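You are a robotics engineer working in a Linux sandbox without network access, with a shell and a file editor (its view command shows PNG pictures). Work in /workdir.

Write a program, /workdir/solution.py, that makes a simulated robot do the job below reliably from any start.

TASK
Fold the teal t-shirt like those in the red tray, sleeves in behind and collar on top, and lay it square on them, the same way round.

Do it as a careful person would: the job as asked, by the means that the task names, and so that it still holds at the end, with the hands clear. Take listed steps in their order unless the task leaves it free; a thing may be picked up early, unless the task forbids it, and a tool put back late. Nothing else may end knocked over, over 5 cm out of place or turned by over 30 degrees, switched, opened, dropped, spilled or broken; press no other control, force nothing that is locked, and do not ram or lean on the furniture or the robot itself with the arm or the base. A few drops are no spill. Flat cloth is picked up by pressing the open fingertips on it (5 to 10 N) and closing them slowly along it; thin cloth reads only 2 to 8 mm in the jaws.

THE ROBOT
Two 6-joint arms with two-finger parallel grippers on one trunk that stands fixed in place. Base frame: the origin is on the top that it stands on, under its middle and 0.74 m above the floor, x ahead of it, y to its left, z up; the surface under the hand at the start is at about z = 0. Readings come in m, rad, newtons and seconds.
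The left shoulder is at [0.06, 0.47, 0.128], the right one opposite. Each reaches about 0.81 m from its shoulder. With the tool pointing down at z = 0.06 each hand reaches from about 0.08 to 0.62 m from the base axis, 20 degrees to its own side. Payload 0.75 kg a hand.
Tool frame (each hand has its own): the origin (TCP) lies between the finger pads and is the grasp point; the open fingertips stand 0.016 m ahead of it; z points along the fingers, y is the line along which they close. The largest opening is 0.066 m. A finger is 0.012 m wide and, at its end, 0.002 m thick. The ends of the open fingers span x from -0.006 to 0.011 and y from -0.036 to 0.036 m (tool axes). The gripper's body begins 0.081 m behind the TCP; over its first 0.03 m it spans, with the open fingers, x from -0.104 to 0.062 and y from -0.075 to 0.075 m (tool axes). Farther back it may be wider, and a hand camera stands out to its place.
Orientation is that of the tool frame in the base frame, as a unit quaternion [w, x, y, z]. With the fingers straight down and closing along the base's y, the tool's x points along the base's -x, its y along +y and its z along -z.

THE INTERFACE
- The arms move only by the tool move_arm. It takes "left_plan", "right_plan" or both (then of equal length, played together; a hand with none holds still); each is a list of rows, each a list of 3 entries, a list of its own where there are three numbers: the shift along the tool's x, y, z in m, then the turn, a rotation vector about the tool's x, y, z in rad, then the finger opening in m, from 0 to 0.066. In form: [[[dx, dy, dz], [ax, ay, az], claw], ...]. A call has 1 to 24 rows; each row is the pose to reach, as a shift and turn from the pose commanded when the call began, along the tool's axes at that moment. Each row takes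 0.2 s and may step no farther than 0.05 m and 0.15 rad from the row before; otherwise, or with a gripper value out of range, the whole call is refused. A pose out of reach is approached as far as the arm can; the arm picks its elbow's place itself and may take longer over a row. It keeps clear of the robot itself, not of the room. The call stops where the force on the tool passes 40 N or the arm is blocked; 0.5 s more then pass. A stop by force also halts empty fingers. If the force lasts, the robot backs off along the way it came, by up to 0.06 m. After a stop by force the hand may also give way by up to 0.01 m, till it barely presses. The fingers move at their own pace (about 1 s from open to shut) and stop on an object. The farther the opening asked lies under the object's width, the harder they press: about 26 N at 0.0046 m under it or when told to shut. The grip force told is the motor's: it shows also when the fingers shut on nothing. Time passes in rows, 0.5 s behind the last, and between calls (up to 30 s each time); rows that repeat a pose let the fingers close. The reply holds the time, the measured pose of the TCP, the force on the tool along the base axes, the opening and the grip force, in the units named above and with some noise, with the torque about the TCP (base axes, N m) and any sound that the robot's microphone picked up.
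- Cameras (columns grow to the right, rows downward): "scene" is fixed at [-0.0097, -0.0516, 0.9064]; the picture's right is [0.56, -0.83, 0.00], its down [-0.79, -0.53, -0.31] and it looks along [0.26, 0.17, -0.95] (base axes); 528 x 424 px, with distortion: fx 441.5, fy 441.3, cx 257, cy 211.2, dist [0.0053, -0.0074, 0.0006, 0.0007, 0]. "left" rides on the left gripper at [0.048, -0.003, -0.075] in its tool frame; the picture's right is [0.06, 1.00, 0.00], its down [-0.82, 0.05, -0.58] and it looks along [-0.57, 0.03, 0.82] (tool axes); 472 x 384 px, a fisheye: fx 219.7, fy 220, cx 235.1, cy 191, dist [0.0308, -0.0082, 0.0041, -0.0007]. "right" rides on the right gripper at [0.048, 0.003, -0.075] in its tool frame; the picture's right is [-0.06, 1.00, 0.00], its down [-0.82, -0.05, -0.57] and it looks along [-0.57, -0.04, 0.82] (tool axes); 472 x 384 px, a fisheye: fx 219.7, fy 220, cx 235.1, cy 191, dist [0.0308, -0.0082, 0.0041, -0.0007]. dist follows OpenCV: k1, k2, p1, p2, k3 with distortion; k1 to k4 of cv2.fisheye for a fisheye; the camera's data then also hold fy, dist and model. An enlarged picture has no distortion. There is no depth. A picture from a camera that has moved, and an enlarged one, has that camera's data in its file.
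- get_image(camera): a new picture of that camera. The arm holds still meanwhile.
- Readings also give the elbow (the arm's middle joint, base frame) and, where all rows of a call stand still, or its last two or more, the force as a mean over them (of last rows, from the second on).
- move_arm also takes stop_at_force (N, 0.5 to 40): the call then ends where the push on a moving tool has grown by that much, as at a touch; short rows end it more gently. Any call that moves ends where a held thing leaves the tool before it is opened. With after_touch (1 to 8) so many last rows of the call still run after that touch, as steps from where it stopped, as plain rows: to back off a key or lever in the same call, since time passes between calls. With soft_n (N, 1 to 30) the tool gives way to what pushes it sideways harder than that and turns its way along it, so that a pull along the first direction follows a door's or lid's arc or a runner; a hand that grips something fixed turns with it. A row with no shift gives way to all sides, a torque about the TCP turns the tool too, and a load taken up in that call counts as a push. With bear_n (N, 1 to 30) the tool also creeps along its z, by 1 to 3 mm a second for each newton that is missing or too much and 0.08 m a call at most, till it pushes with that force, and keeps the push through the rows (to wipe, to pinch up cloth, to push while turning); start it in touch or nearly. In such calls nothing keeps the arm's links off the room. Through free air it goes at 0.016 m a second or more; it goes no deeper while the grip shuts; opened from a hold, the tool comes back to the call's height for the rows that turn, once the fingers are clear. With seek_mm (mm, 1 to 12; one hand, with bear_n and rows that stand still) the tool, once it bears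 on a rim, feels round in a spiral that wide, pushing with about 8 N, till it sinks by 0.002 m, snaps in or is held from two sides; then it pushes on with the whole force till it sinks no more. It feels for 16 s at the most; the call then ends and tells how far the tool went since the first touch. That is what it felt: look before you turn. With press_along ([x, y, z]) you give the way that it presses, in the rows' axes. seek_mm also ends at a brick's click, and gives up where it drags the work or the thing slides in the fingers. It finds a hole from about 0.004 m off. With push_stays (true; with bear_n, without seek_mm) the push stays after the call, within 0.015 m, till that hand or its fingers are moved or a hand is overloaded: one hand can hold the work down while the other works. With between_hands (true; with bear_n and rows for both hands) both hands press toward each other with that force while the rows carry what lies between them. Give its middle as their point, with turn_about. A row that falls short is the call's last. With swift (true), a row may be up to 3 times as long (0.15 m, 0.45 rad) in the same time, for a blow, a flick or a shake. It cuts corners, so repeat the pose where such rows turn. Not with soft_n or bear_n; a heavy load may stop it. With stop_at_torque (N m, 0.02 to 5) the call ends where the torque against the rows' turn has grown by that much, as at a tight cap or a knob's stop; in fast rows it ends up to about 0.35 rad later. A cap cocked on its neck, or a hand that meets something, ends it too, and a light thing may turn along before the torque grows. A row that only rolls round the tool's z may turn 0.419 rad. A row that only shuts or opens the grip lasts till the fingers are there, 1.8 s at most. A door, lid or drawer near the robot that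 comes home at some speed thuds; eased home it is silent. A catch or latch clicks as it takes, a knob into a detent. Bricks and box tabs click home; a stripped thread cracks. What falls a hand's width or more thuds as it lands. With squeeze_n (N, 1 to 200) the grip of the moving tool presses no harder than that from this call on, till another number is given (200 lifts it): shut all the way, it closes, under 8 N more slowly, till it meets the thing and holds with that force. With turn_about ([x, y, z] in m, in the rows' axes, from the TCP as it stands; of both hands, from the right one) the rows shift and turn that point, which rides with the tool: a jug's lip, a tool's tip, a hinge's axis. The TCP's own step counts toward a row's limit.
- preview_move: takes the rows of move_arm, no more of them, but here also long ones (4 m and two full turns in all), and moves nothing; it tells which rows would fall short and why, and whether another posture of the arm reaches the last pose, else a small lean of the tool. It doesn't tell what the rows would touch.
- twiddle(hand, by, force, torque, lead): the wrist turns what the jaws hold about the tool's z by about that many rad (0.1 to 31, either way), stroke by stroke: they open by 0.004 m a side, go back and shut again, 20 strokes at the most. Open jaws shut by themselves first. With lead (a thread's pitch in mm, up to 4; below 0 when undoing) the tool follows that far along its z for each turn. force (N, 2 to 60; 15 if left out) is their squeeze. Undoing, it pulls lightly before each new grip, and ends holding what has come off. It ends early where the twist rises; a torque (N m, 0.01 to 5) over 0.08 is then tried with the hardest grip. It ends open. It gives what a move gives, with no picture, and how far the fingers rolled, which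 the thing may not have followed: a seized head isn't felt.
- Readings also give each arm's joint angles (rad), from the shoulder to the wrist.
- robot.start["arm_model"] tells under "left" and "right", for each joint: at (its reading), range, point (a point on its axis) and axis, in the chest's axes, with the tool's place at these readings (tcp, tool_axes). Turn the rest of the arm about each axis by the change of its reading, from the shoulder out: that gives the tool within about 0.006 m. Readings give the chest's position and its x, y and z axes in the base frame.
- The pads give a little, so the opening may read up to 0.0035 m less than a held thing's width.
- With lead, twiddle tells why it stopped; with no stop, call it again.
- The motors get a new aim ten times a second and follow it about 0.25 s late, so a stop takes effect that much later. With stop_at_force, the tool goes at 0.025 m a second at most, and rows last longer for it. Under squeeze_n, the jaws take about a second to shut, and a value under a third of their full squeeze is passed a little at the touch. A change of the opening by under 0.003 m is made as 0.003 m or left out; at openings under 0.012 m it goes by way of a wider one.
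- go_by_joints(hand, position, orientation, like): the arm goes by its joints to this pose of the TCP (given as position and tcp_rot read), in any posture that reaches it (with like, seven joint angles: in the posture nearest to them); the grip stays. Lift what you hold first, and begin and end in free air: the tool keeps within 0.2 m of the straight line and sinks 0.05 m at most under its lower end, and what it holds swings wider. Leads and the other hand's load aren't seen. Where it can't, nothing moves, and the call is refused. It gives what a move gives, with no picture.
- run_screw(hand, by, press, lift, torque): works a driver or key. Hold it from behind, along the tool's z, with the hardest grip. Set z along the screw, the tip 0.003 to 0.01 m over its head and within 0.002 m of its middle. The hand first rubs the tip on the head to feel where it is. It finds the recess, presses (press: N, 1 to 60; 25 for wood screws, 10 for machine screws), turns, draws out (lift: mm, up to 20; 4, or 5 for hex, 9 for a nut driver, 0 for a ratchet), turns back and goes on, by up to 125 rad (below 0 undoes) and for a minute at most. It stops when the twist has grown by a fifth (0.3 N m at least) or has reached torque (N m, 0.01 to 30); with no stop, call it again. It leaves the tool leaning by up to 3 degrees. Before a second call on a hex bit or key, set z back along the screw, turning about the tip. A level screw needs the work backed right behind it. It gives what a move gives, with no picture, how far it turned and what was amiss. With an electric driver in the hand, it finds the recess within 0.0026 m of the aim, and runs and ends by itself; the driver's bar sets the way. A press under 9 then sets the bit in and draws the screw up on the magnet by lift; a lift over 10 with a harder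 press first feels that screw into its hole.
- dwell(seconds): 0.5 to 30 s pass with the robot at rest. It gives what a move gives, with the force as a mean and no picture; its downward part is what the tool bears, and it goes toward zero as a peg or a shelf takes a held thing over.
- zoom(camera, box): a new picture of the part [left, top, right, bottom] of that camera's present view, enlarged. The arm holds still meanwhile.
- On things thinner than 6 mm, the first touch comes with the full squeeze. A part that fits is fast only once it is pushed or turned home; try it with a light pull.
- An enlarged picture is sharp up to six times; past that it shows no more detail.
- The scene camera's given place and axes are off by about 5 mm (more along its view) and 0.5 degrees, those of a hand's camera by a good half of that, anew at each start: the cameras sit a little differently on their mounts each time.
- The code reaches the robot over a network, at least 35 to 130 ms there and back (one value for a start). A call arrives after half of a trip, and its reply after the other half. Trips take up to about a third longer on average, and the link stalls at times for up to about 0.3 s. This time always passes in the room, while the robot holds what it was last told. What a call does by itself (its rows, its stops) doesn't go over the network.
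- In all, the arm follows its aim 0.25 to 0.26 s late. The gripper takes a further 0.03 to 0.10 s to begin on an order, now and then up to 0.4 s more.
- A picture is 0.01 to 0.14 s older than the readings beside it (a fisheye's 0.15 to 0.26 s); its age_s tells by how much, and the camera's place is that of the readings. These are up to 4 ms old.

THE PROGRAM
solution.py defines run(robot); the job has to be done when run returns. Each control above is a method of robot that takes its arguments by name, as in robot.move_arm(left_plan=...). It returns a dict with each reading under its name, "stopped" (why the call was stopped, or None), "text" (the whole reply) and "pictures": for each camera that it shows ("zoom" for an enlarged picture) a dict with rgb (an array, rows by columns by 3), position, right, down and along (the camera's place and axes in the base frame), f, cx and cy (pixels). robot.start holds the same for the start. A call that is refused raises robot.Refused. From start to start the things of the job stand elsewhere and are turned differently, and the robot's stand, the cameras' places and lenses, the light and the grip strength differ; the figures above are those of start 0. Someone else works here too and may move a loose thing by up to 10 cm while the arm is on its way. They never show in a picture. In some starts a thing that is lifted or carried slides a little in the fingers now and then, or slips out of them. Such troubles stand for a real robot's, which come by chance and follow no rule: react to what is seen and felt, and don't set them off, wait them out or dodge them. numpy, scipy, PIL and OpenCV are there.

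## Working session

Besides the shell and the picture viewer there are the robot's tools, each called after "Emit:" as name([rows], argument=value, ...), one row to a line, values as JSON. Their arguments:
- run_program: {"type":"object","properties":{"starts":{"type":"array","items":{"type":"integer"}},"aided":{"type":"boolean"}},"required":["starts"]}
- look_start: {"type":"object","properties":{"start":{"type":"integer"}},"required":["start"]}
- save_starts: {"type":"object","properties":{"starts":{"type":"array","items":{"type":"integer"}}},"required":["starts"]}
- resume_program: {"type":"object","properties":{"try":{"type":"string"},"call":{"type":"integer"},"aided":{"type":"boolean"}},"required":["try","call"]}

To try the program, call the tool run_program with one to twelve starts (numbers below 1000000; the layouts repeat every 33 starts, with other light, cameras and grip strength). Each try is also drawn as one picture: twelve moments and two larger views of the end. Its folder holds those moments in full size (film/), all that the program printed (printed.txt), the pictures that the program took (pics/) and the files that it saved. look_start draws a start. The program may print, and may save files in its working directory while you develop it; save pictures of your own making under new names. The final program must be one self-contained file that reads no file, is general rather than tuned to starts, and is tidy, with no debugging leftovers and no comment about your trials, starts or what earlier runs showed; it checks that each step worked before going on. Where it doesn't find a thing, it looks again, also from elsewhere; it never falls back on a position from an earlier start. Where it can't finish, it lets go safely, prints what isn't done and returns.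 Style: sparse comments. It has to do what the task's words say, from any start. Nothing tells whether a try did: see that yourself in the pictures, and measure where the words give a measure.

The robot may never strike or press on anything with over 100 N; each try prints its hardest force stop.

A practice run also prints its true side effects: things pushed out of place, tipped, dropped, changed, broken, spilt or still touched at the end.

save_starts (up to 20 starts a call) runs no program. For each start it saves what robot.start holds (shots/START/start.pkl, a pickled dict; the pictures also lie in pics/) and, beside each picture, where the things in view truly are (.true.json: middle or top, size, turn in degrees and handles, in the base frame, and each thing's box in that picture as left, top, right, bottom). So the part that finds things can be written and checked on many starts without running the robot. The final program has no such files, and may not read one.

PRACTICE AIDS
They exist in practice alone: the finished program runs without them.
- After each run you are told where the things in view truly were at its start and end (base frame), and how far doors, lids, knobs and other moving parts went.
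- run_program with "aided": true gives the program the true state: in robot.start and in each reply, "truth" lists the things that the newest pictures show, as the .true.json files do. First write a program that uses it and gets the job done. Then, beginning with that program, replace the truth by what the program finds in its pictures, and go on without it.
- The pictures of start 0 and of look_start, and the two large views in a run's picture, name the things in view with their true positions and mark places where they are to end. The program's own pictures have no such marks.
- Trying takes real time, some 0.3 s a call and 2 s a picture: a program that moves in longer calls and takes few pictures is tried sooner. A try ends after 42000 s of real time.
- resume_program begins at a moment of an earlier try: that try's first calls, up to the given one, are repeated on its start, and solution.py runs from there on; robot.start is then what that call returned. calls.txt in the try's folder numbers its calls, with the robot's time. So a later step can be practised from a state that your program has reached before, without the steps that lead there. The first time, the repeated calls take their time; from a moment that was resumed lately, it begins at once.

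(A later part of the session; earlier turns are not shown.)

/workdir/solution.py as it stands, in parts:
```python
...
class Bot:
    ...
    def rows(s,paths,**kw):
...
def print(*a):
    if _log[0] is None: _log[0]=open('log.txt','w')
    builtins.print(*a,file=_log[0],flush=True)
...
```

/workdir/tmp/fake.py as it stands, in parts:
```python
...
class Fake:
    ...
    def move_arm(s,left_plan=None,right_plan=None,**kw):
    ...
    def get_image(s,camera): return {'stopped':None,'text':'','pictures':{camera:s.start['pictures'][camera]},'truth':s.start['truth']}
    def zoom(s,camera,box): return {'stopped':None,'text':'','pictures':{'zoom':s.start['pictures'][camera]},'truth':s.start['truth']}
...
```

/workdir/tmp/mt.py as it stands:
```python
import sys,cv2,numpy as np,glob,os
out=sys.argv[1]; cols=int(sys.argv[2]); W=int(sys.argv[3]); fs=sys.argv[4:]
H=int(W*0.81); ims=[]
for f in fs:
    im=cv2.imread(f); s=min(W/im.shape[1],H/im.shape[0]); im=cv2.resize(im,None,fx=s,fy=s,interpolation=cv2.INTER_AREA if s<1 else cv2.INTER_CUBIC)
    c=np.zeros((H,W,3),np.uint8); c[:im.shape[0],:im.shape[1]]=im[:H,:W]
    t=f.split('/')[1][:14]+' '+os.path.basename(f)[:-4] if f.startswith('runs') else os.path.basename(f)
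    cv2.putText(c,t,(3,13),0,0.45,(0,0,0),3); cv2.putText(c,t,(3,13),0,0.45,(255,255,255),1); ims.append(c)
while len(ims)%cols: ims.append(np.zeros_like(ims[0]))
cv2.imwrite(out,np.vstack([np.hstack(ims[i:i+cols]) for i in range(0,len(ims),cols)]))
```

View /workdir/tmp/v.png

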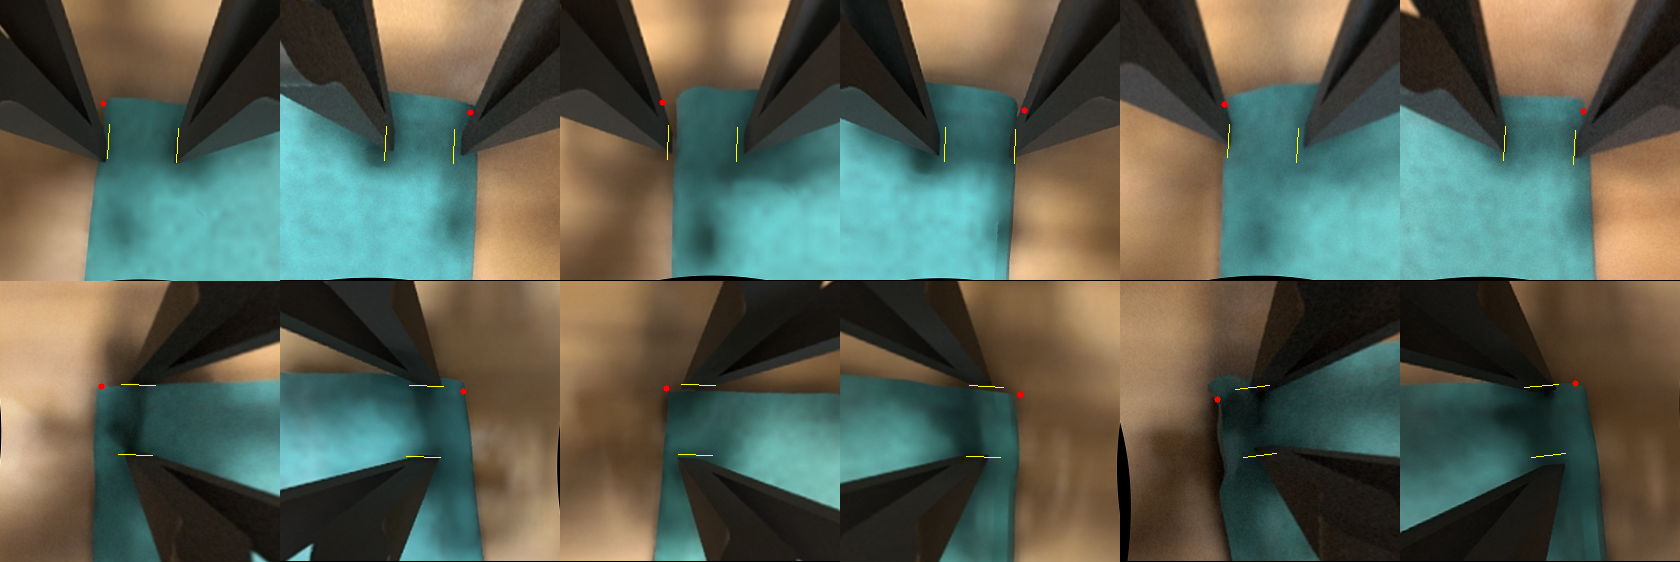

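```bash
cd /workdir; grep -h "stop=" runs/006_start21/log.txt | grep -v None
cat > src/motion.py <<'E'
import numpy as np
import cv2
from scipy.spatial.transform import Rotation, Slerp

HANDS = ("left", "right")
SHOULDER = {"left": np.array([0.06, 0.47, 0.128]), "right": np.array([0.06, -0.47, 0.128])}
UPPER_ARM, FOREARM, HAND = 0.306, 0.3, 0.2
TIP = 0.016
SQUEEZE = 15


def at(p, z):
    return np.array([p[0], p[1], z], float)


def unit(v):
    return np.asarray(v, float) / max(np.linalg.norm(v), 1e-9)


def angle(v):
    return np.arctan2(v[1], v[0])


def along(a):
    return np.array([np.cos(a), np.sin(a)])


def wrap(a, period=2 * np.pi):
    return (a + period / 2) % period - period / 2


def heading(hand, p):
    return angle(np.asarray(p)[:2] - SHOULDER[hand][:2])


def upright(yaw, lean=0.0, dip=0.0):
    """Fingers down and closing across yaw; lean tips them toward yaw, dip toward its left."""
    return Rotation.from_euler("ZYX", [yaw, np.pi - lean, -dip]).as_matrix()


def in_reach(hand, p, fingers):
    """Whether the arm gets to p with the fingers pointing along each row of fingers."""
    wrist = p - HAND * fingers - SHOULDER[hand]
    flat, far = np.hypot(wrist[:, 0], wrist[:, 1]), np.linalg.norm(wrist, axis=1)
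    rise = np.arctan2(wrist[:, 2], flat) + np.arccos(np.clip(
        (UPPER_ARM ** 2 + far ** 2 - FOREARM ** 2) / (2 * UPPER_ARM * far), -1, 1))
    elbow = UPPER_ARM * np.c_[wrist[:, :2] * (np.cos(rise) / flat)[:, None], np.sin(rise)]
    bend = np.sum((wrist - elbow) * fingers, axis=1) / FOREARM
    return (far < 0.585) & (far > 0.16) & (bend > np.cos(1.95))


def reaching(hand, p, rot):
    """rot, tipped away from the shoulder as little as is needed to get to p."""
    if in_reach(hand, p, rot[None, :, 2])[0]:
        return rot
    side = at(along(heading(hand, p) - np.pi / 2), 0)
    turns = Rotation.from_rotvec(np.arange(0, 1.9, 0.01)[:, None] * side)
    fingers = turns.apply(rot[:, 2])
    good = in_reach(hand, p, fingers)
    best = np.argmax(good) if good.any() else np.argmax(fingers @ (p - SHOULDER[hand]))
    return turns[int(best)].as_matrix() @ rot


def pinch_pose(hand, xy, closing, least_lean=0.0):
    """The orientation nearest to the wanted closing line that sets both fingertips down at xy."""
    ahead = heading(hand, xy)
    off = wrap(angle(closing) - np.pi / 2 - ahead, np.pi)
    leans = np.arange(least_lean, 0.8, 0.02)
    for share in np.linspace(1, 0, 11):
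        yaw = ahead + off * share
        fingers = np.c_[np.sin(leans)[:, None] * along(yaw), -np.cos(leans)]
        good = in_reach(hand, at(xy, 0.04), fingers) & (leans < 0.8 - 0.25 * share)
        if good.any():
            return upright(yaw, leans[np.argmax(good)])
    return None


class Arms:
    def __init__(self, robot):
        self.robot, self.reading = robot, robot.start
        self.aim, self.rot, self.claw = {}, {}, {}
        for hand in HANDS:
            self.resync(hand)
            self.claw[hand] = min(self.width(hand), 0.066)

    def place(self, hand):
        return np.array(self.reading[hand + "_position"])

    def facing(self, hand):
        return Rotation.from_quat(np.roll(self.reading[hand + "_tcp_rot"], -1)).as_matrix()

    def width(self, hand):
        return self.reading[hand + "_grip_width"]

    def force(self, hand):
        return np.array(self.reading[hand + "_force"])

    def resync(self, hand):
        self.aim[hand], self.rot[hand] = self.place(hand), self.facing(hand)

    def play(self, rows, **options):
        """Runs rows of (place, orientation, opening) for each hand; False if they were cut short."""
        for first in range(0, len(next(iter(rows.values()))), 24):
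            part = {hand: rows[hand][first:first + 24] for hand in rows}
            plans = {hand + "_plan": [[(self.rot[hand].T @ (p - self.aim[hand])).tolist(),
                                       Rotation.from_matrix(self.rot[hand].T @ rot).as_rotvec().tolist(),
                                       float(claw)] for p, rot, claw in part[hand]] for hand in part}
            self.reading = self.robot.move_arm(**plans, **options)
            for hand in part:
                self.aim[hand], self.rot[hand], self.claw[hand] = part[hand][-1]
            log_move(self, part)  #DEV
            if self.reading["stopped"]:
                for hand in part:
                    self.resync(hand)
                return False
        return True

    def route(self, ways, step=0.047):
        """Rows through each hand's waypoints (place, orientation, opening); None keeps an entry."""
        count = max(len(way) for way in ways.values())
        dense, cost = {}, np.full(6 * count, 1e-6)
        for hand, way in ways.items():
            last = (self.aim[hand], self.rot[hand], self.claw[hand])
            poses = [last]
            for point in list(way) + [(None, None, None)] * (count - len(way)):
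                p, rot, claw = (old if new is None else new for old, new in zip(last, point))
                p, turn = np.asarray(p, float), Rotation.from_matrix(last[1].T @ rot).as_rotvec()
                for t in np.arange(1, 7) / 6:
                    q = last[0] + (p - last[0]) * t
                    poses.append((q, reaching(hand, q, last[1] @ Rotation.from_rotvec(turn * t).as_matrix()), claw))
                last = (p, rot, claw)
            places, rots = np.array([p[0] for p in poses]), Rotation.from_matrix([p[1] for p in poses])
            cost = np.maximum.reduce([cost, np.linalg.norm(np.diff(places, axis=0), axis=1) / step,
                                      (rots[:-1].inv() * rots[1:]).magnitude() / max(0.145, 3 * step)])
            dense[hand] = places, rots, [p[2] for p in poses]
        clock = np.r_[0, np.cumsum(cost)]
        ticks = np.linspace(0, clock[-1], int(np.ceil(clock[-1])) + 1)[1:]
        return {hand: list(zip(np.stack([np.interp(ticks, clock, c) for c in places.T], axis=1),
                               Slerp(clock, rots)(ticks).as_matrix(),
                               [claws[i] for i in np.searchsorted(clock, ticks)]))
                for hand, (places, rots, claws) in dense.items()}

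    def move(self, ways, step=0.047, **options):
        return self.play(self.route(ways, step), **options)

    def grip(self, hands, claw):
        return self.play({hand: [(self.aim[hand], self.rot[hand], claw)] for hand in hands}, squeeze_n=SQUEEZE)
E
cat > src/dev.py <<'E'
import time as _time, pickle as _pickle, builtins as _builtins
_D={'f':None,'n':0,'t0':_time.time(),'truth':None}
def log(*a):
    if _D['f'] is None: _D['f']=open('log.txt','w')
    with np.printoptions(precision=3,suppress=True,linewidth=200): _builtins.print(*a,file=_D['f'],flush=True)
def log_move(s,part):
    L=s.reading; _D['calls']=_D.get('calls',0)+1
    log(f"  mv{_D['calls']} t={L['time_s']} w={_time.time()-_D['t0']:.0f} n={len(next(iter(part.values())))}",L['stopped'] or '',
        *[f"| {h[0]} {np.round(s.place(h),3).tolist()} e{np.round(1000*(s.place(h)-s.aim[h])).astype(int).tolist()} r{np.degrees(Rotation.from_matrix(s.facing(h)@s.rot[h].T).magnitude()):.0f} F{np.round(s.force(h)).astype(int).tolist()} g{1000*s.width(h):.1f}/{L[h+'_grip_force']:.0f}" for h in part])
def keep(arms,r,name):
    _D['n']+=1; _D['calls']=_D.get('calls',0)+1; _D['truth']=r.get('truth')
    r=dict(r); r['readings']={k:v for k,v in arms.reading.items() if k not in('pictures','truth','text')}
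    _pickle.dump(r,open(f"r{_D['n']:03d}_{name}.pkl",'wb'))
    log(f"  pic{_D['n']} call{_D['calls']} {name}")
def shot(arms,cam,name=None,box=None):
    r=arms.robot.get_image(camera=cam) if box is None else arms.robot.zoom(camera=cam,box=[int(x) for x in box])
    keep(arms,r,name or cam); return r['pictures'][cam if box is None else 'zoom']
def truth(name='teal'): return [t for t in _D['truth'] if name in t['name']][0]
E
cat > exp/common.py <<'E'
PARK={'left':[0.25,0.47,0.2],'right':[0.25,-0.52,0.2]}
def park(A,hs=HANDS):
    A.move({h:[(at(A.aim[h],max(A.aim[h][2],0.09)),None,None),(PARK[h],upright(0),None)] for h in hs})
def pin(A,tg,op=0.03,zp=0.012,zh=0.08,lean=0.,pics=False):
    R={h:pinch_pose(h,p,c,lean) for h,(p,c) in tg.items()}
    A.move({h:[(at(A.aim[h],max(A.aim[h][2],zh)),None,op),(at(p,zh),R[h],op),(at(p,0.04),None,None)] for h,(p,c) in tg.items()})
    e={h:(A.place(h)-A.aim[h])[:2]*0.7 for h in tg}
    A.move({h:[(at(p-e[h]-R[h][:2,2]*TIP,zp-TIP*(1+R[h][2,2])),None,None)] for h,(p,c) in tg.items()},step=0.015)
    if pics:
        for h in tg: shot(A,h,'press_'+h)
    A.grip(tg,0.)
    if pics:
        for h in tg: shot(A,h,'shut_'+h)
def arc(p,q,h,z1=0.026):
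    return [at(p+(q-p)*(1-np.cos(t))/2,0.02+(z1-0.02)*t/np.pi+h*np.sin(t)) for t in np.linspace(0,np.pi,7)[1:]]
def look(A,name):
    c=shot(A,'scene',name); T=truth(); P=np.array(T['corners']+T['own_corners']+[T['neck']])-c['position']
    u=np.c_[c['cx']+c['f']*(P@c['right'])/(P@c['along']),c['cy']+c['f']*(P@c['down'])/(P@c['along'])]
    shot(A,'scene','Z'+name,[*np.maximum(u.min(0)-30,0),*np.minimum(u.max(0)+30,[528,424])]); log(name,T); return T
def hemframe(T):
    oc=np.array(T['own_corners'])[:,:2]; H=sorted(oc[:2],key=lambda p:-p[1]); v=unit(H[0]-H[1]); u=np.array([v[1],-v[0]]); u*=np.sign(u@(np.array(T['centre'][:2])-H[0]))
    return H,u,v
E
cat > exp/e5.py <<'E'
def run(robot):
    A=Arms(robot); T=robot.start['truth'][0]
    V={0.224:0,0.281:1,0.303:2,0.285:3,0.22:4,0.269:5}[T['centre'][0]]
    oc=np.array(T['own_corners'])[:,:2]; co=np.array(T['corners'])[:,:2]
    d=unit(co[1]-co[0]); n=np.array([-d[1],d[0]]); n*=np.sign(n@(np.array(T['centre'][:2])-co[0]))
    pin(A,{'left':(oc[2]+0.018*d+0.008*n,d),'right':(oc[3],co[3]-co[2])},op=0.045,zh=0.15,lean=0.15)
    yc=-0.08
    def both(way,yl=0,yr=0,**k): A.move({'left':[([x,yc+w/2,z],upright(yl),None) for x,w,z in way],'right':[([x,yc-w/2,z],upright(yr),None) for x,w,z in way]},**k)
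    both([(0.27,0.28,0.2),(0.22,0.39,0.35),(0.17,0.39,0.31),(0.25,0.39,0.2),(0.46,0.39,0.03)])
    A.grip(HANDS,0.04); park(A); T=look(A,'s1')
    H,u,v=hemframe(T); bite=[0.012,0.018,0.025,0.018,0.008,0.014][V]
    if V<4: tg={'left':(H[0]-0.012*v+(bite-0.015)*u,u),'right':(H[1]+0.012*v+(bite-0.015)*u,u)}; yl,yr=-np.pi/2,np.pi/2; w=0.283
    else: tg={'left':(H[0]-0.012*v+(bite-0.004)*u,v),'right':(H[1]+0.012*v+(bite-0.004)*u,v)}; yl=yr=0; w=0.275
    pin(A,tg,pics=True)
    both([(0.3,w,0.22),(0.42,w,0.49)],yl,yr)
    if V%2==0: both([(0.56,w,0.46),(0.52,w,0.36),(0.36,w,0.17),(0.2,w,0.05),(0.12,w,0.024)],yl,yr)
    else:
        both([(0.3,w,0.49)],yl,yr); both([(0.55,w,0.45),(0.45,w,0.3),(0.3,w,0.12),(0.12,w,0.04)],yl,yr,step=0.1,swift=True); both([(0.12,w,0.024)],yl,yr)
    A.grip(HANDS,0.03); park(A); T=look(A,'s2')
    H,u,v=hemframe(T); neck=np.array(T['neck'][:2]); u=unit(neck-(H[0]+H[1])/2); v=np.array([-u[1],u[0]]); o=neck-0.425*u
    S=lambda a,b:o+a*v+b*u
    tips=sorted(np.array(T['own_corners'])[2:,:2],key=lambda p:-p[1]); sg={'left':1,'right':-1}
    fix={h:(tips[i]-0.012*u,u) for i,h in enumerate(HANDS) if np.linalg.norm(tips[i]-S(sg[h]*0.222,0.348))>0.025}
    if fix:
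        pin(A,fix); A.move({h:[(at(S(sg[h]*0.2,0.345),0.07),None,None),(at(S(sg[h]*0.224,0.338),0.024),None,None)] for h in fix}); A.grip(fix,0.03); park(A); T=look(A,'s3')
    F=0.092
    def fold(items,name):
        pin(A,{h:(S(a,b),c) for h,(a,b,c) in items.items()})
        A.move({h:[(p,None,None) for p in arc(S(a,b),S(2*F*np.sign(a)-a,b),0.6*(abs(a)-F),0.028)] for h,(a,b,c) in items.items()},step=0.035)
        A.grip(items,0.025); A.move({h:[(at(A.aim[h],0.09),None,None),(at((A.aim[h][:2]+PARK[h][:2])/2,0.14),None,None)] for h in items}); look(A,name)
    hb=(H[0]-o)@u+0.012
    sleeve=lambda s:(s*0.212,0.30,u) if V!=2 else (s*0.197,0.272,u)
    hem=lambda s:(s*0.155,hb if V!=5 else 0.08,v)
    if V in(3,4):
        fold({'left':sleeve(1),'right':(0.15,hb+0.01,u) if V==3 else hem(1)},'f1'); park(A)
        fold({'right':sleeve(-1),'left':(-0.15,hb+0.01,u)},'f2')
    else:
        seq=[('left',sleeve(1)),('right',sleeve(-1)),('left',hem(1)),('right',hem(-1))]
        if V==1: seq=seq[2:]+seq[:2]
        for i,(h,it) in enumerate(seq): fold({h:it},f'f{i+1}')
    park(A); look(A,'end')
E
cat src/motion.py src/dev.py exp/common.py exp/e5.py > solution.py; python3 - <<'E'
import sys; sys.path.insert(0,'/workdir')
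from solution import *
print(upright(0).round(2),upright(0,0.5)[:,2],upright(0,0,0.5)[:,2],upright(1,0.5)[:,2])
for h,p,c in (('left',(0.13,-0.23),(1,0)),('left',(0.52,0),(1,0)),('left',(0.52,0),(0,1)),('right',(0.13,0.07),(0,1))): print(pinch_pose(h,p,c).round(2)[:,1:].T)
E
python3 tmp/fake.py 1 2 14 18 21 30
```

```text
[w 0.45] t=19.4 wall=543 stop=stopped in row 1 (left hand): the held thing left the tool; the commanded pose is now the measured one
[w 0.48] t=20.6 wall=568 stop=stopped in row 1 (left hand): the held thing left the tool; the commanded pose is now the measured one
[[-1.  0.  0.]
 [ 0.  1.  0.]
 [-0.  0. -1.]] [ 0.47942554  0.         -0.87758256] [ 1.07472868e-16  4.79425539e-01 -8.77582562e-01] [ 0.25903472  0.40342268 -0.87758256]
[[ 1.    0.06  0.  ]
 [ 0.04 -0.63 -0.78]]
[[ 0.99  0.15 -0.  ]
 [ 0.08 -0.51 -0.86]]
[[ 0.16  0.99  0.  ]
 [ 0.51 -0.08 -0.86]]
[[ 0.  1.  0.]
 [ 0.  0. -1.]]
1 ok 92.39999999999996
Traceback (most recent call last):
  File "/workdir/tmp/fake.py", line 25, in <module>
    f=Fake(int(n)); solution.run(f); print(n,'ok',f.r['time_s'])
                    ~~~~~~~~~~~~^^^
  File "/workdir/solution.py", line 227, in run
    for i,(h,it) in enumerate(seq): fold({h:it},f'f{i+1}')
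                                    ~~~~^^^^^^^^^^^^^^^^^^
  File "/workdir/solution.py", line 215, in fold
    pin(A,{h:(S(a,b),c) for h,(a,b,c) in items.items()})
    ~~~^^^^^^^^^^^^^^^^^^^^^^^^^^^^^^^^^^^^^^^^^^^^^^^^^
  File "/workdir/solution.py", line 173, in pin
    A.move({h:[(at(p-e[h]-R[h][:2,2]*TIP,zp-TIP*(1+R[h][2,2])),None,None)] for h,(p,c) in tg.items()},step=0.015)
                          ~~~~^^^^^^
TypeError: 'NoneType' object is not subscriptable
```

```bash
cd /workdir && cat src/motion.py && cat src/dev.py
```

```text
import numpy as np
import cv2
from scipy.spatial.transform import Rotation, Slerp

HANDS = ("left", "right")
SHOULDER = {"left": np.array([0.06, 0.47, 0.128]), "right": np.array([0.06, -0.47, 0.128])}
UPPER_ARM, FOREARM, HAND = 0.306, 0.3, 0.2
TIP = 0.016
SQUEEZE = 15


def at(p, z):
    return np.array([p[0], p[1], z], float)


def unit(v):
    return np.asarray(v, float) / max(np.linalg.norm(v), 1e-9)


def angle(v):
    return np.arctan2(v[1], v[0])


def along(a):
    return np.array([np.cos(a), np.sin(a)])


def wrap(a, period=2 * np.pi):
    return (a + period / 2) % period - period / 2


def heading(hand, p):
    return angle(np.asarray(p)[:2] - SHOULDER[hand][:2])


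def upright(yaw, lean=0.0, dip=0.0):
    """Fingers down and closing across yaw; lean tips them toward yaw, dip toward its left."""
    return Rotation.from_euler("ZYX", [yaw, np.pi - lean, -dip]).as_matrix()


def in_reach(hand, p, fingers):
    """Whether the arm gets to p with the fingers pointing along each row of fingers."""
    wrist = p - HAND * fingers - SHOULDER[hand]
    flat, far = np.hypot(wrist[:, 0], wrist[:, 1]), np.linalg.norm(wrist, axis=1)
    rise = np.arctan2(wrist[:, 2], flat) + np.arccos(np.clip(
        (UPPER_ARM ** 2 + far ** 2 - FOREARM ** 2) / (2 * UPPER_ARM * far), -1, 1))
    elbow = UPPER_ARM * np.c_[wrist[:, :2] * (np.cos(rise) / flat)[:, None], np.sin(rise)]
    bend = np.sum((wrist - elbow) * fingers, axis=1) / FOREARM
    return (far < 0.585) & (far > 0.16) & (bend > np.cos(1.95))


def reaching(hand, p, rot):
    """rot, tipped away from the shoulder as little as is needed to get to p."""
    if in_reach(hand, p, rot[None, :, 2])[0]:
        return rot
    side = at(along(heading(hand, p) - np.pi / 2), 0)
    turns = Rotation.from_rotvec(np.arange(0, 1.9, 0.01)[:, None] * side)
    fingers = turns.apply(rot[:, 2])
    good = in_reach(hand, p, fingers)
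    best = np.argmax(good) if good.any() else np.argmax(fingers @ (p - SHOULDER[hand]))
    return turns[int(best)].as_matrix() @ rot


def pinch_pose(hand, xy, closing, least_lean=0.0):
    """The orientation nearest to the wanted closing line that sets both fingertips down at xy."""
    ahead = heading(hand, xy)
    off = wrap(angle(closing) - np.pi / 2 - ahead, np.pi)
    leans = np.arange(least_lean, 0.8, 0.02)
    for share in np.linspace(1, 0, 11):
        yaw = ahead + off * share
        fingers = np.c_[np.sin(leans)[:, None] * along(yaw), -np.cos(leans)]
        good = in_reach(hand, at(xy, 0.04), fingers) & (leans < 0.8 - 0.25 * share)
        if good.any():
            return upright(yaw, leans[np.argmax(good)])
    return None


class Arms:
    def __init__(self, robot):
        self.robot, self.reading = robot, robot.start
        self.aim, self.rot, self.claw = {}, {}, {}
        for hand in HANDS:
            self.resync(hand)
            self.claw[hand] = min(self.width(hand), 0.066)

    def place(self, hand):
        return np.array(self.reading[hand + "_position"])

    def facing(self, hand):
        return Rotation.from_quat(np.roll(self.reading[hand + "_tcp_rot"], -1)).as_matrix()

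    def width(self, hand):
        return self.reading[hand + "_grip_width"]

    def force(self, hand):
        return np.array(self.reading[hand + "_force"])

    def resync(self, hand):
        self.aim[hand], self.rot[hand] = self.place(hand), self.facing(hand)

    def play(self, rows, **options):
        """Runs rows of (place, orientation, opening) for each hand; False if they were cut short."""
        for first in range(0, len(next(iter(rows.values()))), 24):
            part = {hand: rows[hand][first:first + 24] for hand in rows}
            plans = {hand + "_plan": [[(self.rot[hand].T @ (p - self.aim[hand])).tolist(),
                                       Rotation.from_matrix(self.rot[hand].T @ rot).as_rotvec().tolist(),
                                       float(claw)] for p, rot, claw in part[hand]] for hand in part}
            self.reading = self.robot.move_arm(**plans, **options)
            for hand in part:
                self.aim[hand], self.rot[hand], self.claw[hand] = part[hand][-1]
            log_move(self, part)  #DEV
            if self.reading["stopped"]:
                for hand in part:
                    self.resync(hand)
                return False
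        return True

    def route(self, ways, step=0.047):
        """Rows through each hand's waypoints (place, orientation, opening); None keeps an entry."""
        count = max(len(way) for way in ways.values())
        dense, cost = {}, np.full(6 * count, 1e-6)
        for hand, way in ways.items():
            last = (self.aim[hand], self.rot[hand], self.claw[hand])
            poses = [last]
            for point in list(way) + [(None, None, None)] * (count - len(way)):
                p, rot, claw = (old if new is None else new for old, new in zip(last, point))
                p, turn = np.asarray(p, float), Rotation.from_matrix(last[1].T @ rot).as_rotvec()
                for t in np.arange(1, 7) / 6:
                    q = last[0] + (p - last[0]) * t
                    poses.append((q, reaching(hand, q, last[1] @ Rotation.from_rotvec(turn * t).as_matrix()), claw))
                last = (p, rot, claw)
            places, rots = np.array([p[0] for p in poses]), Rotation.from_matrix([p[1] for p in poses])
            cost = np.maximum.reduce([cost, np.linalg.norm(np.diff(places, axis=0), axis=1) / step,
                                      (rots[:-1].inv() * rots[1:]).magnitude() / max(0.145, 3 * step)])
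            dense[hand] = places, rots, [p[2] for p in poses]
        clock = np.r_[0, np.cumsum(cost)]
        ticks = np.linspace(0, clock[-1], int(np.ceil(clock[-1])) + 1)[1:]
        return {hand: list(zip(np.stack([np.interp(ticks, clock, c) for c in places.T], axis=1),
                               Slerp(clock, rots)(ticks).as_matrix(),
                               [claws[i] for i in np.searchsorted(clock, ticks)]))
                for hand, (places, rots, claws) in dense.items()}

    def move(self, ways, step=0.047, **options):
        return self.play(self.route(ways, step), **options)

    def grip(self, hands, claw):
        return self.play({hand: [(self.aim[hand], self.rot[hand], claw)] for hand in hands}, squeeze_n=SQUEEZE)
import time as _time, pickle as _pickle, builtins as _builtins
_D={'f':None,'n':0,'t0':_time.time(),'truth':None}
def log(*a):
    if _D['f'] is None: _D['f']=open('log.txt','w')
    with np.printoptions(precision=3,suppress=True,linewidth=200): _builtins.print(*a,file=_D['f'],flush=True)
def log_move(s,part):
    L=s.reading; _D['calls']=_D.get('calls',0)+1
    log(f"  mv{_D['calls']} t={L['time_s']} w={_time.time()-_D['t0']:.0f} n={len(next(iter(part.values())))}",L['stopped'] or '',
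        *[f"| {h[0]} {np.round(s.place(h),3).tolist()} e{np.round(1000*(s.place(h)-s.aim[h])).astype(int).tolist()} r{np.degrees(Rotation.from_matrix(s.facing(h)@s.rot[h].T).magnitude()):.0f} F{np.round(s.force(h)).astype(int).tolist()} g{1000*s.width(h):.1f}/{L[h+'_grip_force']:.0f}" for h in part])
def keep(arms,r,name):
    _D['n']+=1; _D['calls']=_D.get('calls',0)+1; _D['truth']=r.get('truth')
    r=dict(r); r['readings']={k:v for k,v in arms.reading.items() if k not in('pictures','truth','text')}
    _pickle.dump(r,open(f"r{_D['n']:03d}_{name}.pkl",'wb'))
    log(f"  pic{_D['n']} call{_D['calls']} {name}")
def shot(arms,cam,name=None,box=None):
    r=arms.robot.get_image(camera=cam) if box is None else arms.robot.zoom(camera=cam,box=[int(x) for x in box])
    keep(arms,r,name or cam); return r['pictures'][cam if box is None else 'zoom']
def truth(name='teal'): return [t for t in _D['truth'] if name in t['name']][0]
```

```bash
cd /workdir && cat exp/common.py && cat exp/e5.py && cat tmp/fake.py && cat tmp/rect.py && ls runs shots | head -80
```

```text
PARK={'left':[0.25,0.47,0.2],'right':[0.25,-0.52,0.2]}
def park(A,hs=HANDS):
    A.move({h:[(at(A.aim[h],max(A.aim[h][2],0.09)),None,None),(PARK[h],upright(0),None)] for h in hs})
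def pin(A,tg,op=0.03,zp=0.012,zh=0.08,lean=0.,pics=False):
    R={h:pinch_pose(h,p,c,lean) for h,(p,c) in tg.items()}
    A.move({h:[(at(A.aim[h],max(A.aim[h][2],zh)),None,op),(at(p,zh),R[h],op),(at(p,0.04),None,None)] for h,(p,c) in tg.items()})
    e={h:(A.place(h)-A.aim[h])[:2]*0.7 for h in tg}
    A.move({h:[(at(p-e[h]-R[h][:2,2]*TIP,zp-TIP*(1+R[h][2,2])),None,None)] for h,(p,c) in tg.items()},step=0.015)
    if pics:
        for h in tg: shot(A,h,'press_'+h)
    A.grip(tg,0.)
    if pics:
        for h in tg: shot(A,h,'shut_'+h)
def arc(p,q,h,z1=0.026):
    return [at(p+(q-p)*(1-np.cos(t))/2,0.02+(z1-0.02)*t/np.pi+h*np.sin(t)) for t in np.linspace(0,np.pi,7)[1:]]
def look(A,name):
    c=shot(A,'scene',name); T=truth(); P=np.array(T['corners']+T['own_corners']+[T['neck']])-c['position']
    u=np.c_[c['cx']+c['f']*(P@c['right'])/(P@c['along']),c['cy']+c['f']*(P@c['down'])/(P@c['along'])]
    shot(A,'scene','Z'+name,[*np.maximum(u.min(0)-30,0),*np.minimum(u.max(0)+30,[528,424])]); log(name,T); return T
def hemframe(T):
    oc=np.array(T['own_corners'])[:,:2]; H=sorted(oc[:2],key=lambda p:-p[1]); v=unit(H[0]-H[1]); u=np.array([v[1],-v[0]]); u*=np.sign(u@(np.array(T['centre'][:2])-H[0]))
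    return H,u,v
def run(robot):
    A=Arms(robot); T=robot.start['truth'][0]
    V={0.224:0,0.281:1,0.303:2,0.285:3,0.22:4,0.269:5}[T['centre'][0]]
    oc=np.array(T['own_corners'])[:,:2]; co=np.array(T['corners'])[:,:2]
    d=unit(co[1]-co[0]); n=np.array([-d[1],d[0]]); n*=np.sign(n@(np.array(T['centre'][:2])-co[0]))
    pin(A,{'left':(oc[2]+0.018*d+0.008*n,d),'right':(oc[3],co[3]-co[2])},op=0.045,zh=0.15,lean=0.15)
    yc=-0.08
    def both(way,yl=0,yr=0,**k): A.move({'left':[([x,yc+w/2,z],upright(yl),None) for x,w,z in way],'right':[([x,yc-w/2,z],upright(yr),None) for x,w,z in way]},**k)
    both([(0.27,0.28,0.2),(0.22,0.39,0.35),(0.17,0.39,0.31),(0.25,0.39,0.2),(0.46,0.39,0.03)])
    A.grip(HANDS,0.04); park(A); T=look(A,'s1')
    H,u,v=hemframe(T); bite=[0.012,0.018,0.025,0.018,0.008,0.014][V]
    if V<4: tg={'left':(H[0]-0.012*v+(bite-0.015)*u,u),'right':(H[1]+0.012*v+(bite-0.015)*u,u)}; yl,yr=-np.pi/2,np.pi/2; w=0.283
    else: tg={'left':(H[0]-0.012*v+(bite-0.004)*u,v),'right':(H[1]+0.012*v+(bite-0.004)*u,v)}; yl=yr=0; w=0.275
    pin(A,tg,pics=True)
    both([(0.3,w,0.22),(0.42,w,0.49)],yl,yr)
    if V%2==0: both([(0.56,w,0.46),(0.52,w,0.36),(0.36,w,0.17),(0.2,w,0.05),(0.12,w,0.024)],yl,yr)
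    else:
        both([(0.3,w,0.49)],yl,yr); both([(0.55,w,0.45),(0.45,w,0.3),(0.3,w,0.12),(0.12,w,0.04)],yl,yr,step=0.1,swift=True); both([(0.12,w,0.024)],yl,yr)
    A.grip(HANDS,0.03); park(A); T=look(A,'s2')
    H,u,v=hemframe(T); neck=np.array(T['neck'][:2]); u=unit(neck-(H[0]+H[1])/2); v=np.array([-u[1],u[0]]); o=neck-0.425*u
    S=lambda a,b:o+a*v+b*u
    tips=sorted(np.array(T['own_corners'])[2:,:2],key=lambda p:-p[1]); sg={'left':1,'right':-1}
    fix={h:(tips[i]-0.012*u,u) for i,h in enumerate(HANDS) if np.linalg.norm(tips[i]-S(sg[h]*0.222,0.348))>0.025}
    if fix:
        pin(A,fix); A.move({h:[(at(S(sg[h]*0.2,0.345),0.07),None,None),(at(S(sg[h]*0.224,0.338),0.024),None,None)] for h in fix}); A.grip(fix,0.03); park(A); T=look(A,'s3')
    F=0.092
    def fold(items,name):
        pin(A,{h:(S(a,b),c) for h,(a,b,c) in items.items()})
        A.move({h:[(p,None,None) for p in arc(S(a,b),S(2*F*np.sign(a)-a,b),0.6*(abs(a)-F),0.028)] for h,(a,b,c) in items.items()},step=0.035)
        A.grip(items,0.025); A.move({h:[(at(A.aim[h],0.09),None,None),(at((A.aim[h][:2]+PARK[h][:2])/2,0.14),None,None)] for h in items}); look(A,name)
    hb=(H[0]-o)@u+0.012
    sleeve=lambda s:(s*0.212,0.30,u) if V!=2 else (s*0.197,0.272,u)
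    hem=lambda s:(s*0.155,hb if V!=5 else 0.08,v)
    if V in(3,4):
        fold({'left':sleeve(1),'right':(0.15,hb+0.01,u) if V==3 else hem(1)},'f1'); park(A)
        fold({'right':sleeve(-1),'left':(-0.15,hb+0.01,u)},'f2')
    else:
        seq=[('left',sleeve(1)),('right',sleeve(-1)),('left',hem(1)),('right',hem(-1))]
        if V==1: seq=seq[2:]+seq[:2]
        for i,(h,it) in enumerate(seq): fold({h:it},f'f{i+1}')
    park(A); look(A,'end')
import sys,pickle,json,numpy as np,os
from scipy.spatial.transform import Rotation as Rot
class Refused(Exception): pass
class Fake:
    Refused=Refused
    def __init__(s,n):
        s.start=pickle.load(open(f'/workdir/shots/{n}/start.pkl','rb')); s.start['truth']=json.load(open(f'/workdir/shots/{n}/pics/000_scene.true.json'))['things']; s.r=dict(s.start)
    def move_arm(s,left_plan=None,right_plan=None,**kw):
        r=dict(s.r); k=3 if kw.get('swift') else 1
        for h,pl in (('left',left_plan),('right',right_plan)):
            if pl is None: continue
            assert 1<=len(pl)<=24
            q=r[h+'_tcp_rot']; R=Rot.from_quat(list(q[1:])+[q[0]]); p0=np.zeros(3); R0=Rot.identity()
            for d,a,g in pl:
                assert np.linalg.norm(np.array(d)-p0)<=0.05*k,(d,p0); assert (R0.inv()*Rot.from_rotvec(a)).magnitude()<=0.15*k; assert 0<=g<=0.066
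                p0=np.array(d); R0=Rot.from_rotvec(a)
            r[h+'_position']=list(np.array(r[h+'_position'])+R.apply(p0)); q=(R*R0).as_quat(); r[h+'_tcp_rot']=[q[3],*q[:3]]; r[h+'_grip_width']=max(g,0.004); n=len(pl)
        r['time_s']+=n*0.2+0.6; s.r=r; return r
    def get_image(s,camera): return {'stopped':None,'text':'','pictures':{camera:s.start['pictures'][camera]},'truth':s.start['truth']}
    def zoom(s,camera,box): return {'stopped':None,'text':'','pictures':{'zoom':s.start['pictures'][camera]},'truth':s.start['truth']}
if __name__=='__main__':
    sys.path.insert(0,'/workdir'); import solution
    os.makedirs('/tmp/fk',exist_ok=True); os.chdir('/tmp/fk')
    for n in sys.argv[1:]:
        f=Fake(int(n)); solution.run(f); print(n,'ok',f.r['time_s'])
import sys; sys.path.insert(0,'/workdir/src')
from base0 import *
from builtins import print
import glob
def pix(c,P):
    d=np.asarray(P,float)-c['position']; x,y,z=d@c['right'],d@c['down'],d@c['along']
    k=c.get('dist')
    if c.get('model')=='fisheye':
        r=np.hypot(x,y)+1e-12; t=np.arctan2(r,z); s=t*(1+k[0]*t**2+k[1]*t**4+k[2]*t**6+k[3]*t**8)/r; u,v=x*s,y*s
    else:
        u,v=x/z,y/z
        if k is not None:
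            r2=u*u+v*v; s=1+k[0]*r2+k[1]*r2*r2; u,v=u*s+2*k[2]*u*v+k[3]*(r2+2*u*u),v*s+k[2]*(r2+2*v*v)+2*k[3]*u*v
    return np.stack([c['cx']+c['f']*u,c['cy']+c.get('fy',c['f'])*v],-1)
def top(c,x0=0.05,x1=0.62,y0=-0.42,y1=0.24,res=0.001,z=0.003):
    X,Y=np.meshgrid(np.arange(x1,x0,-res),np.arange(y1,y0,-res),indexing='ij')
    U=pix(c,np.stack([X,Y,0*X+z],-1)).astype(np.float32)
    return cv2.remap(c['rgb'],U[...,0],U[...,1],cv2.INTER_CUBIC)[:,:,::-1].copy(), lambda p:(int(round((y1-p[1])/res)),int(round((x1-p[0])/res)))
def load(f):
    r=pickle.load(open(f,'rb')); return list(r['pictures'].values())[0],r
def draw(f,grid=True,**k):
    c,r=load(f); im,to=top(c,**k)
    if grid:
        for x in np.arange(0.,0.7,0.05):
            for y in np.arange(-0.6,0.6,0.05): cv2.circle(im,to((x,y)),1,(255,255,255) if round(x*20)%2 or round(y*20)%2 else (0,0,0),-1)
    for T in r.get('truth') or []:
        if 'teal' in T['name']:
            for p in T['own_corners']+[T['neck']]: cv2.circle(im,to(p),2,(0,0,255),-1)
    cv2.putText(im,f.split('runs/')[-1],(3,13),0,0.45,(255,255,255),1)
    return im
def sheet(ims,cols,out):
    H=max(i.shape[0] for i in ims); W=max(i.shape[1] for i in ims)
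    ims=[cv2.copyMakeBorder(i,0,H-i.shape[0],0,W-i.shape[1],0) for i in ims]
    while len(ims)%cols: ims.append(np.zeros_like(ims[0]))
    cv2.imwrite(out,np.vstack([np.hstack(ims[i:i+cols]) for i in range(0,len(ims),cols)]))
runs:
003_start1
004_start1
005_start0
005_start15
005_start16
005_start20
005_start23
005_start26
005_start28
005_start31
005_start4
005_start7
005_start8
005_start9
006_start1
006_start14
006_start18
006_start2
006_start21
006_start30
007_start1
007_start14
007_start18
007_start2
007_start21
007_start30

shots:
0
1
10
11
12
13
14
15
16
17
18
19
2
20
21
22
23
24
25
26
27
28
29
3
30
31
32
4
5
6
7
8
9
```

```bash
cd /workdir && python3 - <<'E'
s=open('exp/common.py').read()
s=s.replace("R={h:pinch_pose(h,p,c,lean) for h,(p,c) in tg.items()}\n","R={h:pinch_pose(h,p,c,lean) for h,(p,c) in tg.items()}\n    for h in R:\n        if R[h] is None: log('NO POSE',h,tg[h]); R[h]=reaching(h,at(tg[h][0],0.04),upright(heading(h,tg[h][0])))\n")
open('exp/common.py','w').write(s)
E
cat src/motion.py src/dev.py exp/common.py exp/e5.py > solution.py && python3 tmp/fake.py 1 2 14 18 21 30
```

```text
1 ok 92.39999999999996
2 ok 87.19999999999997
14 ok 86.19999999999997
18 ok 72.6
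21 ok 70.6
30 ok 93.39999999999999
```

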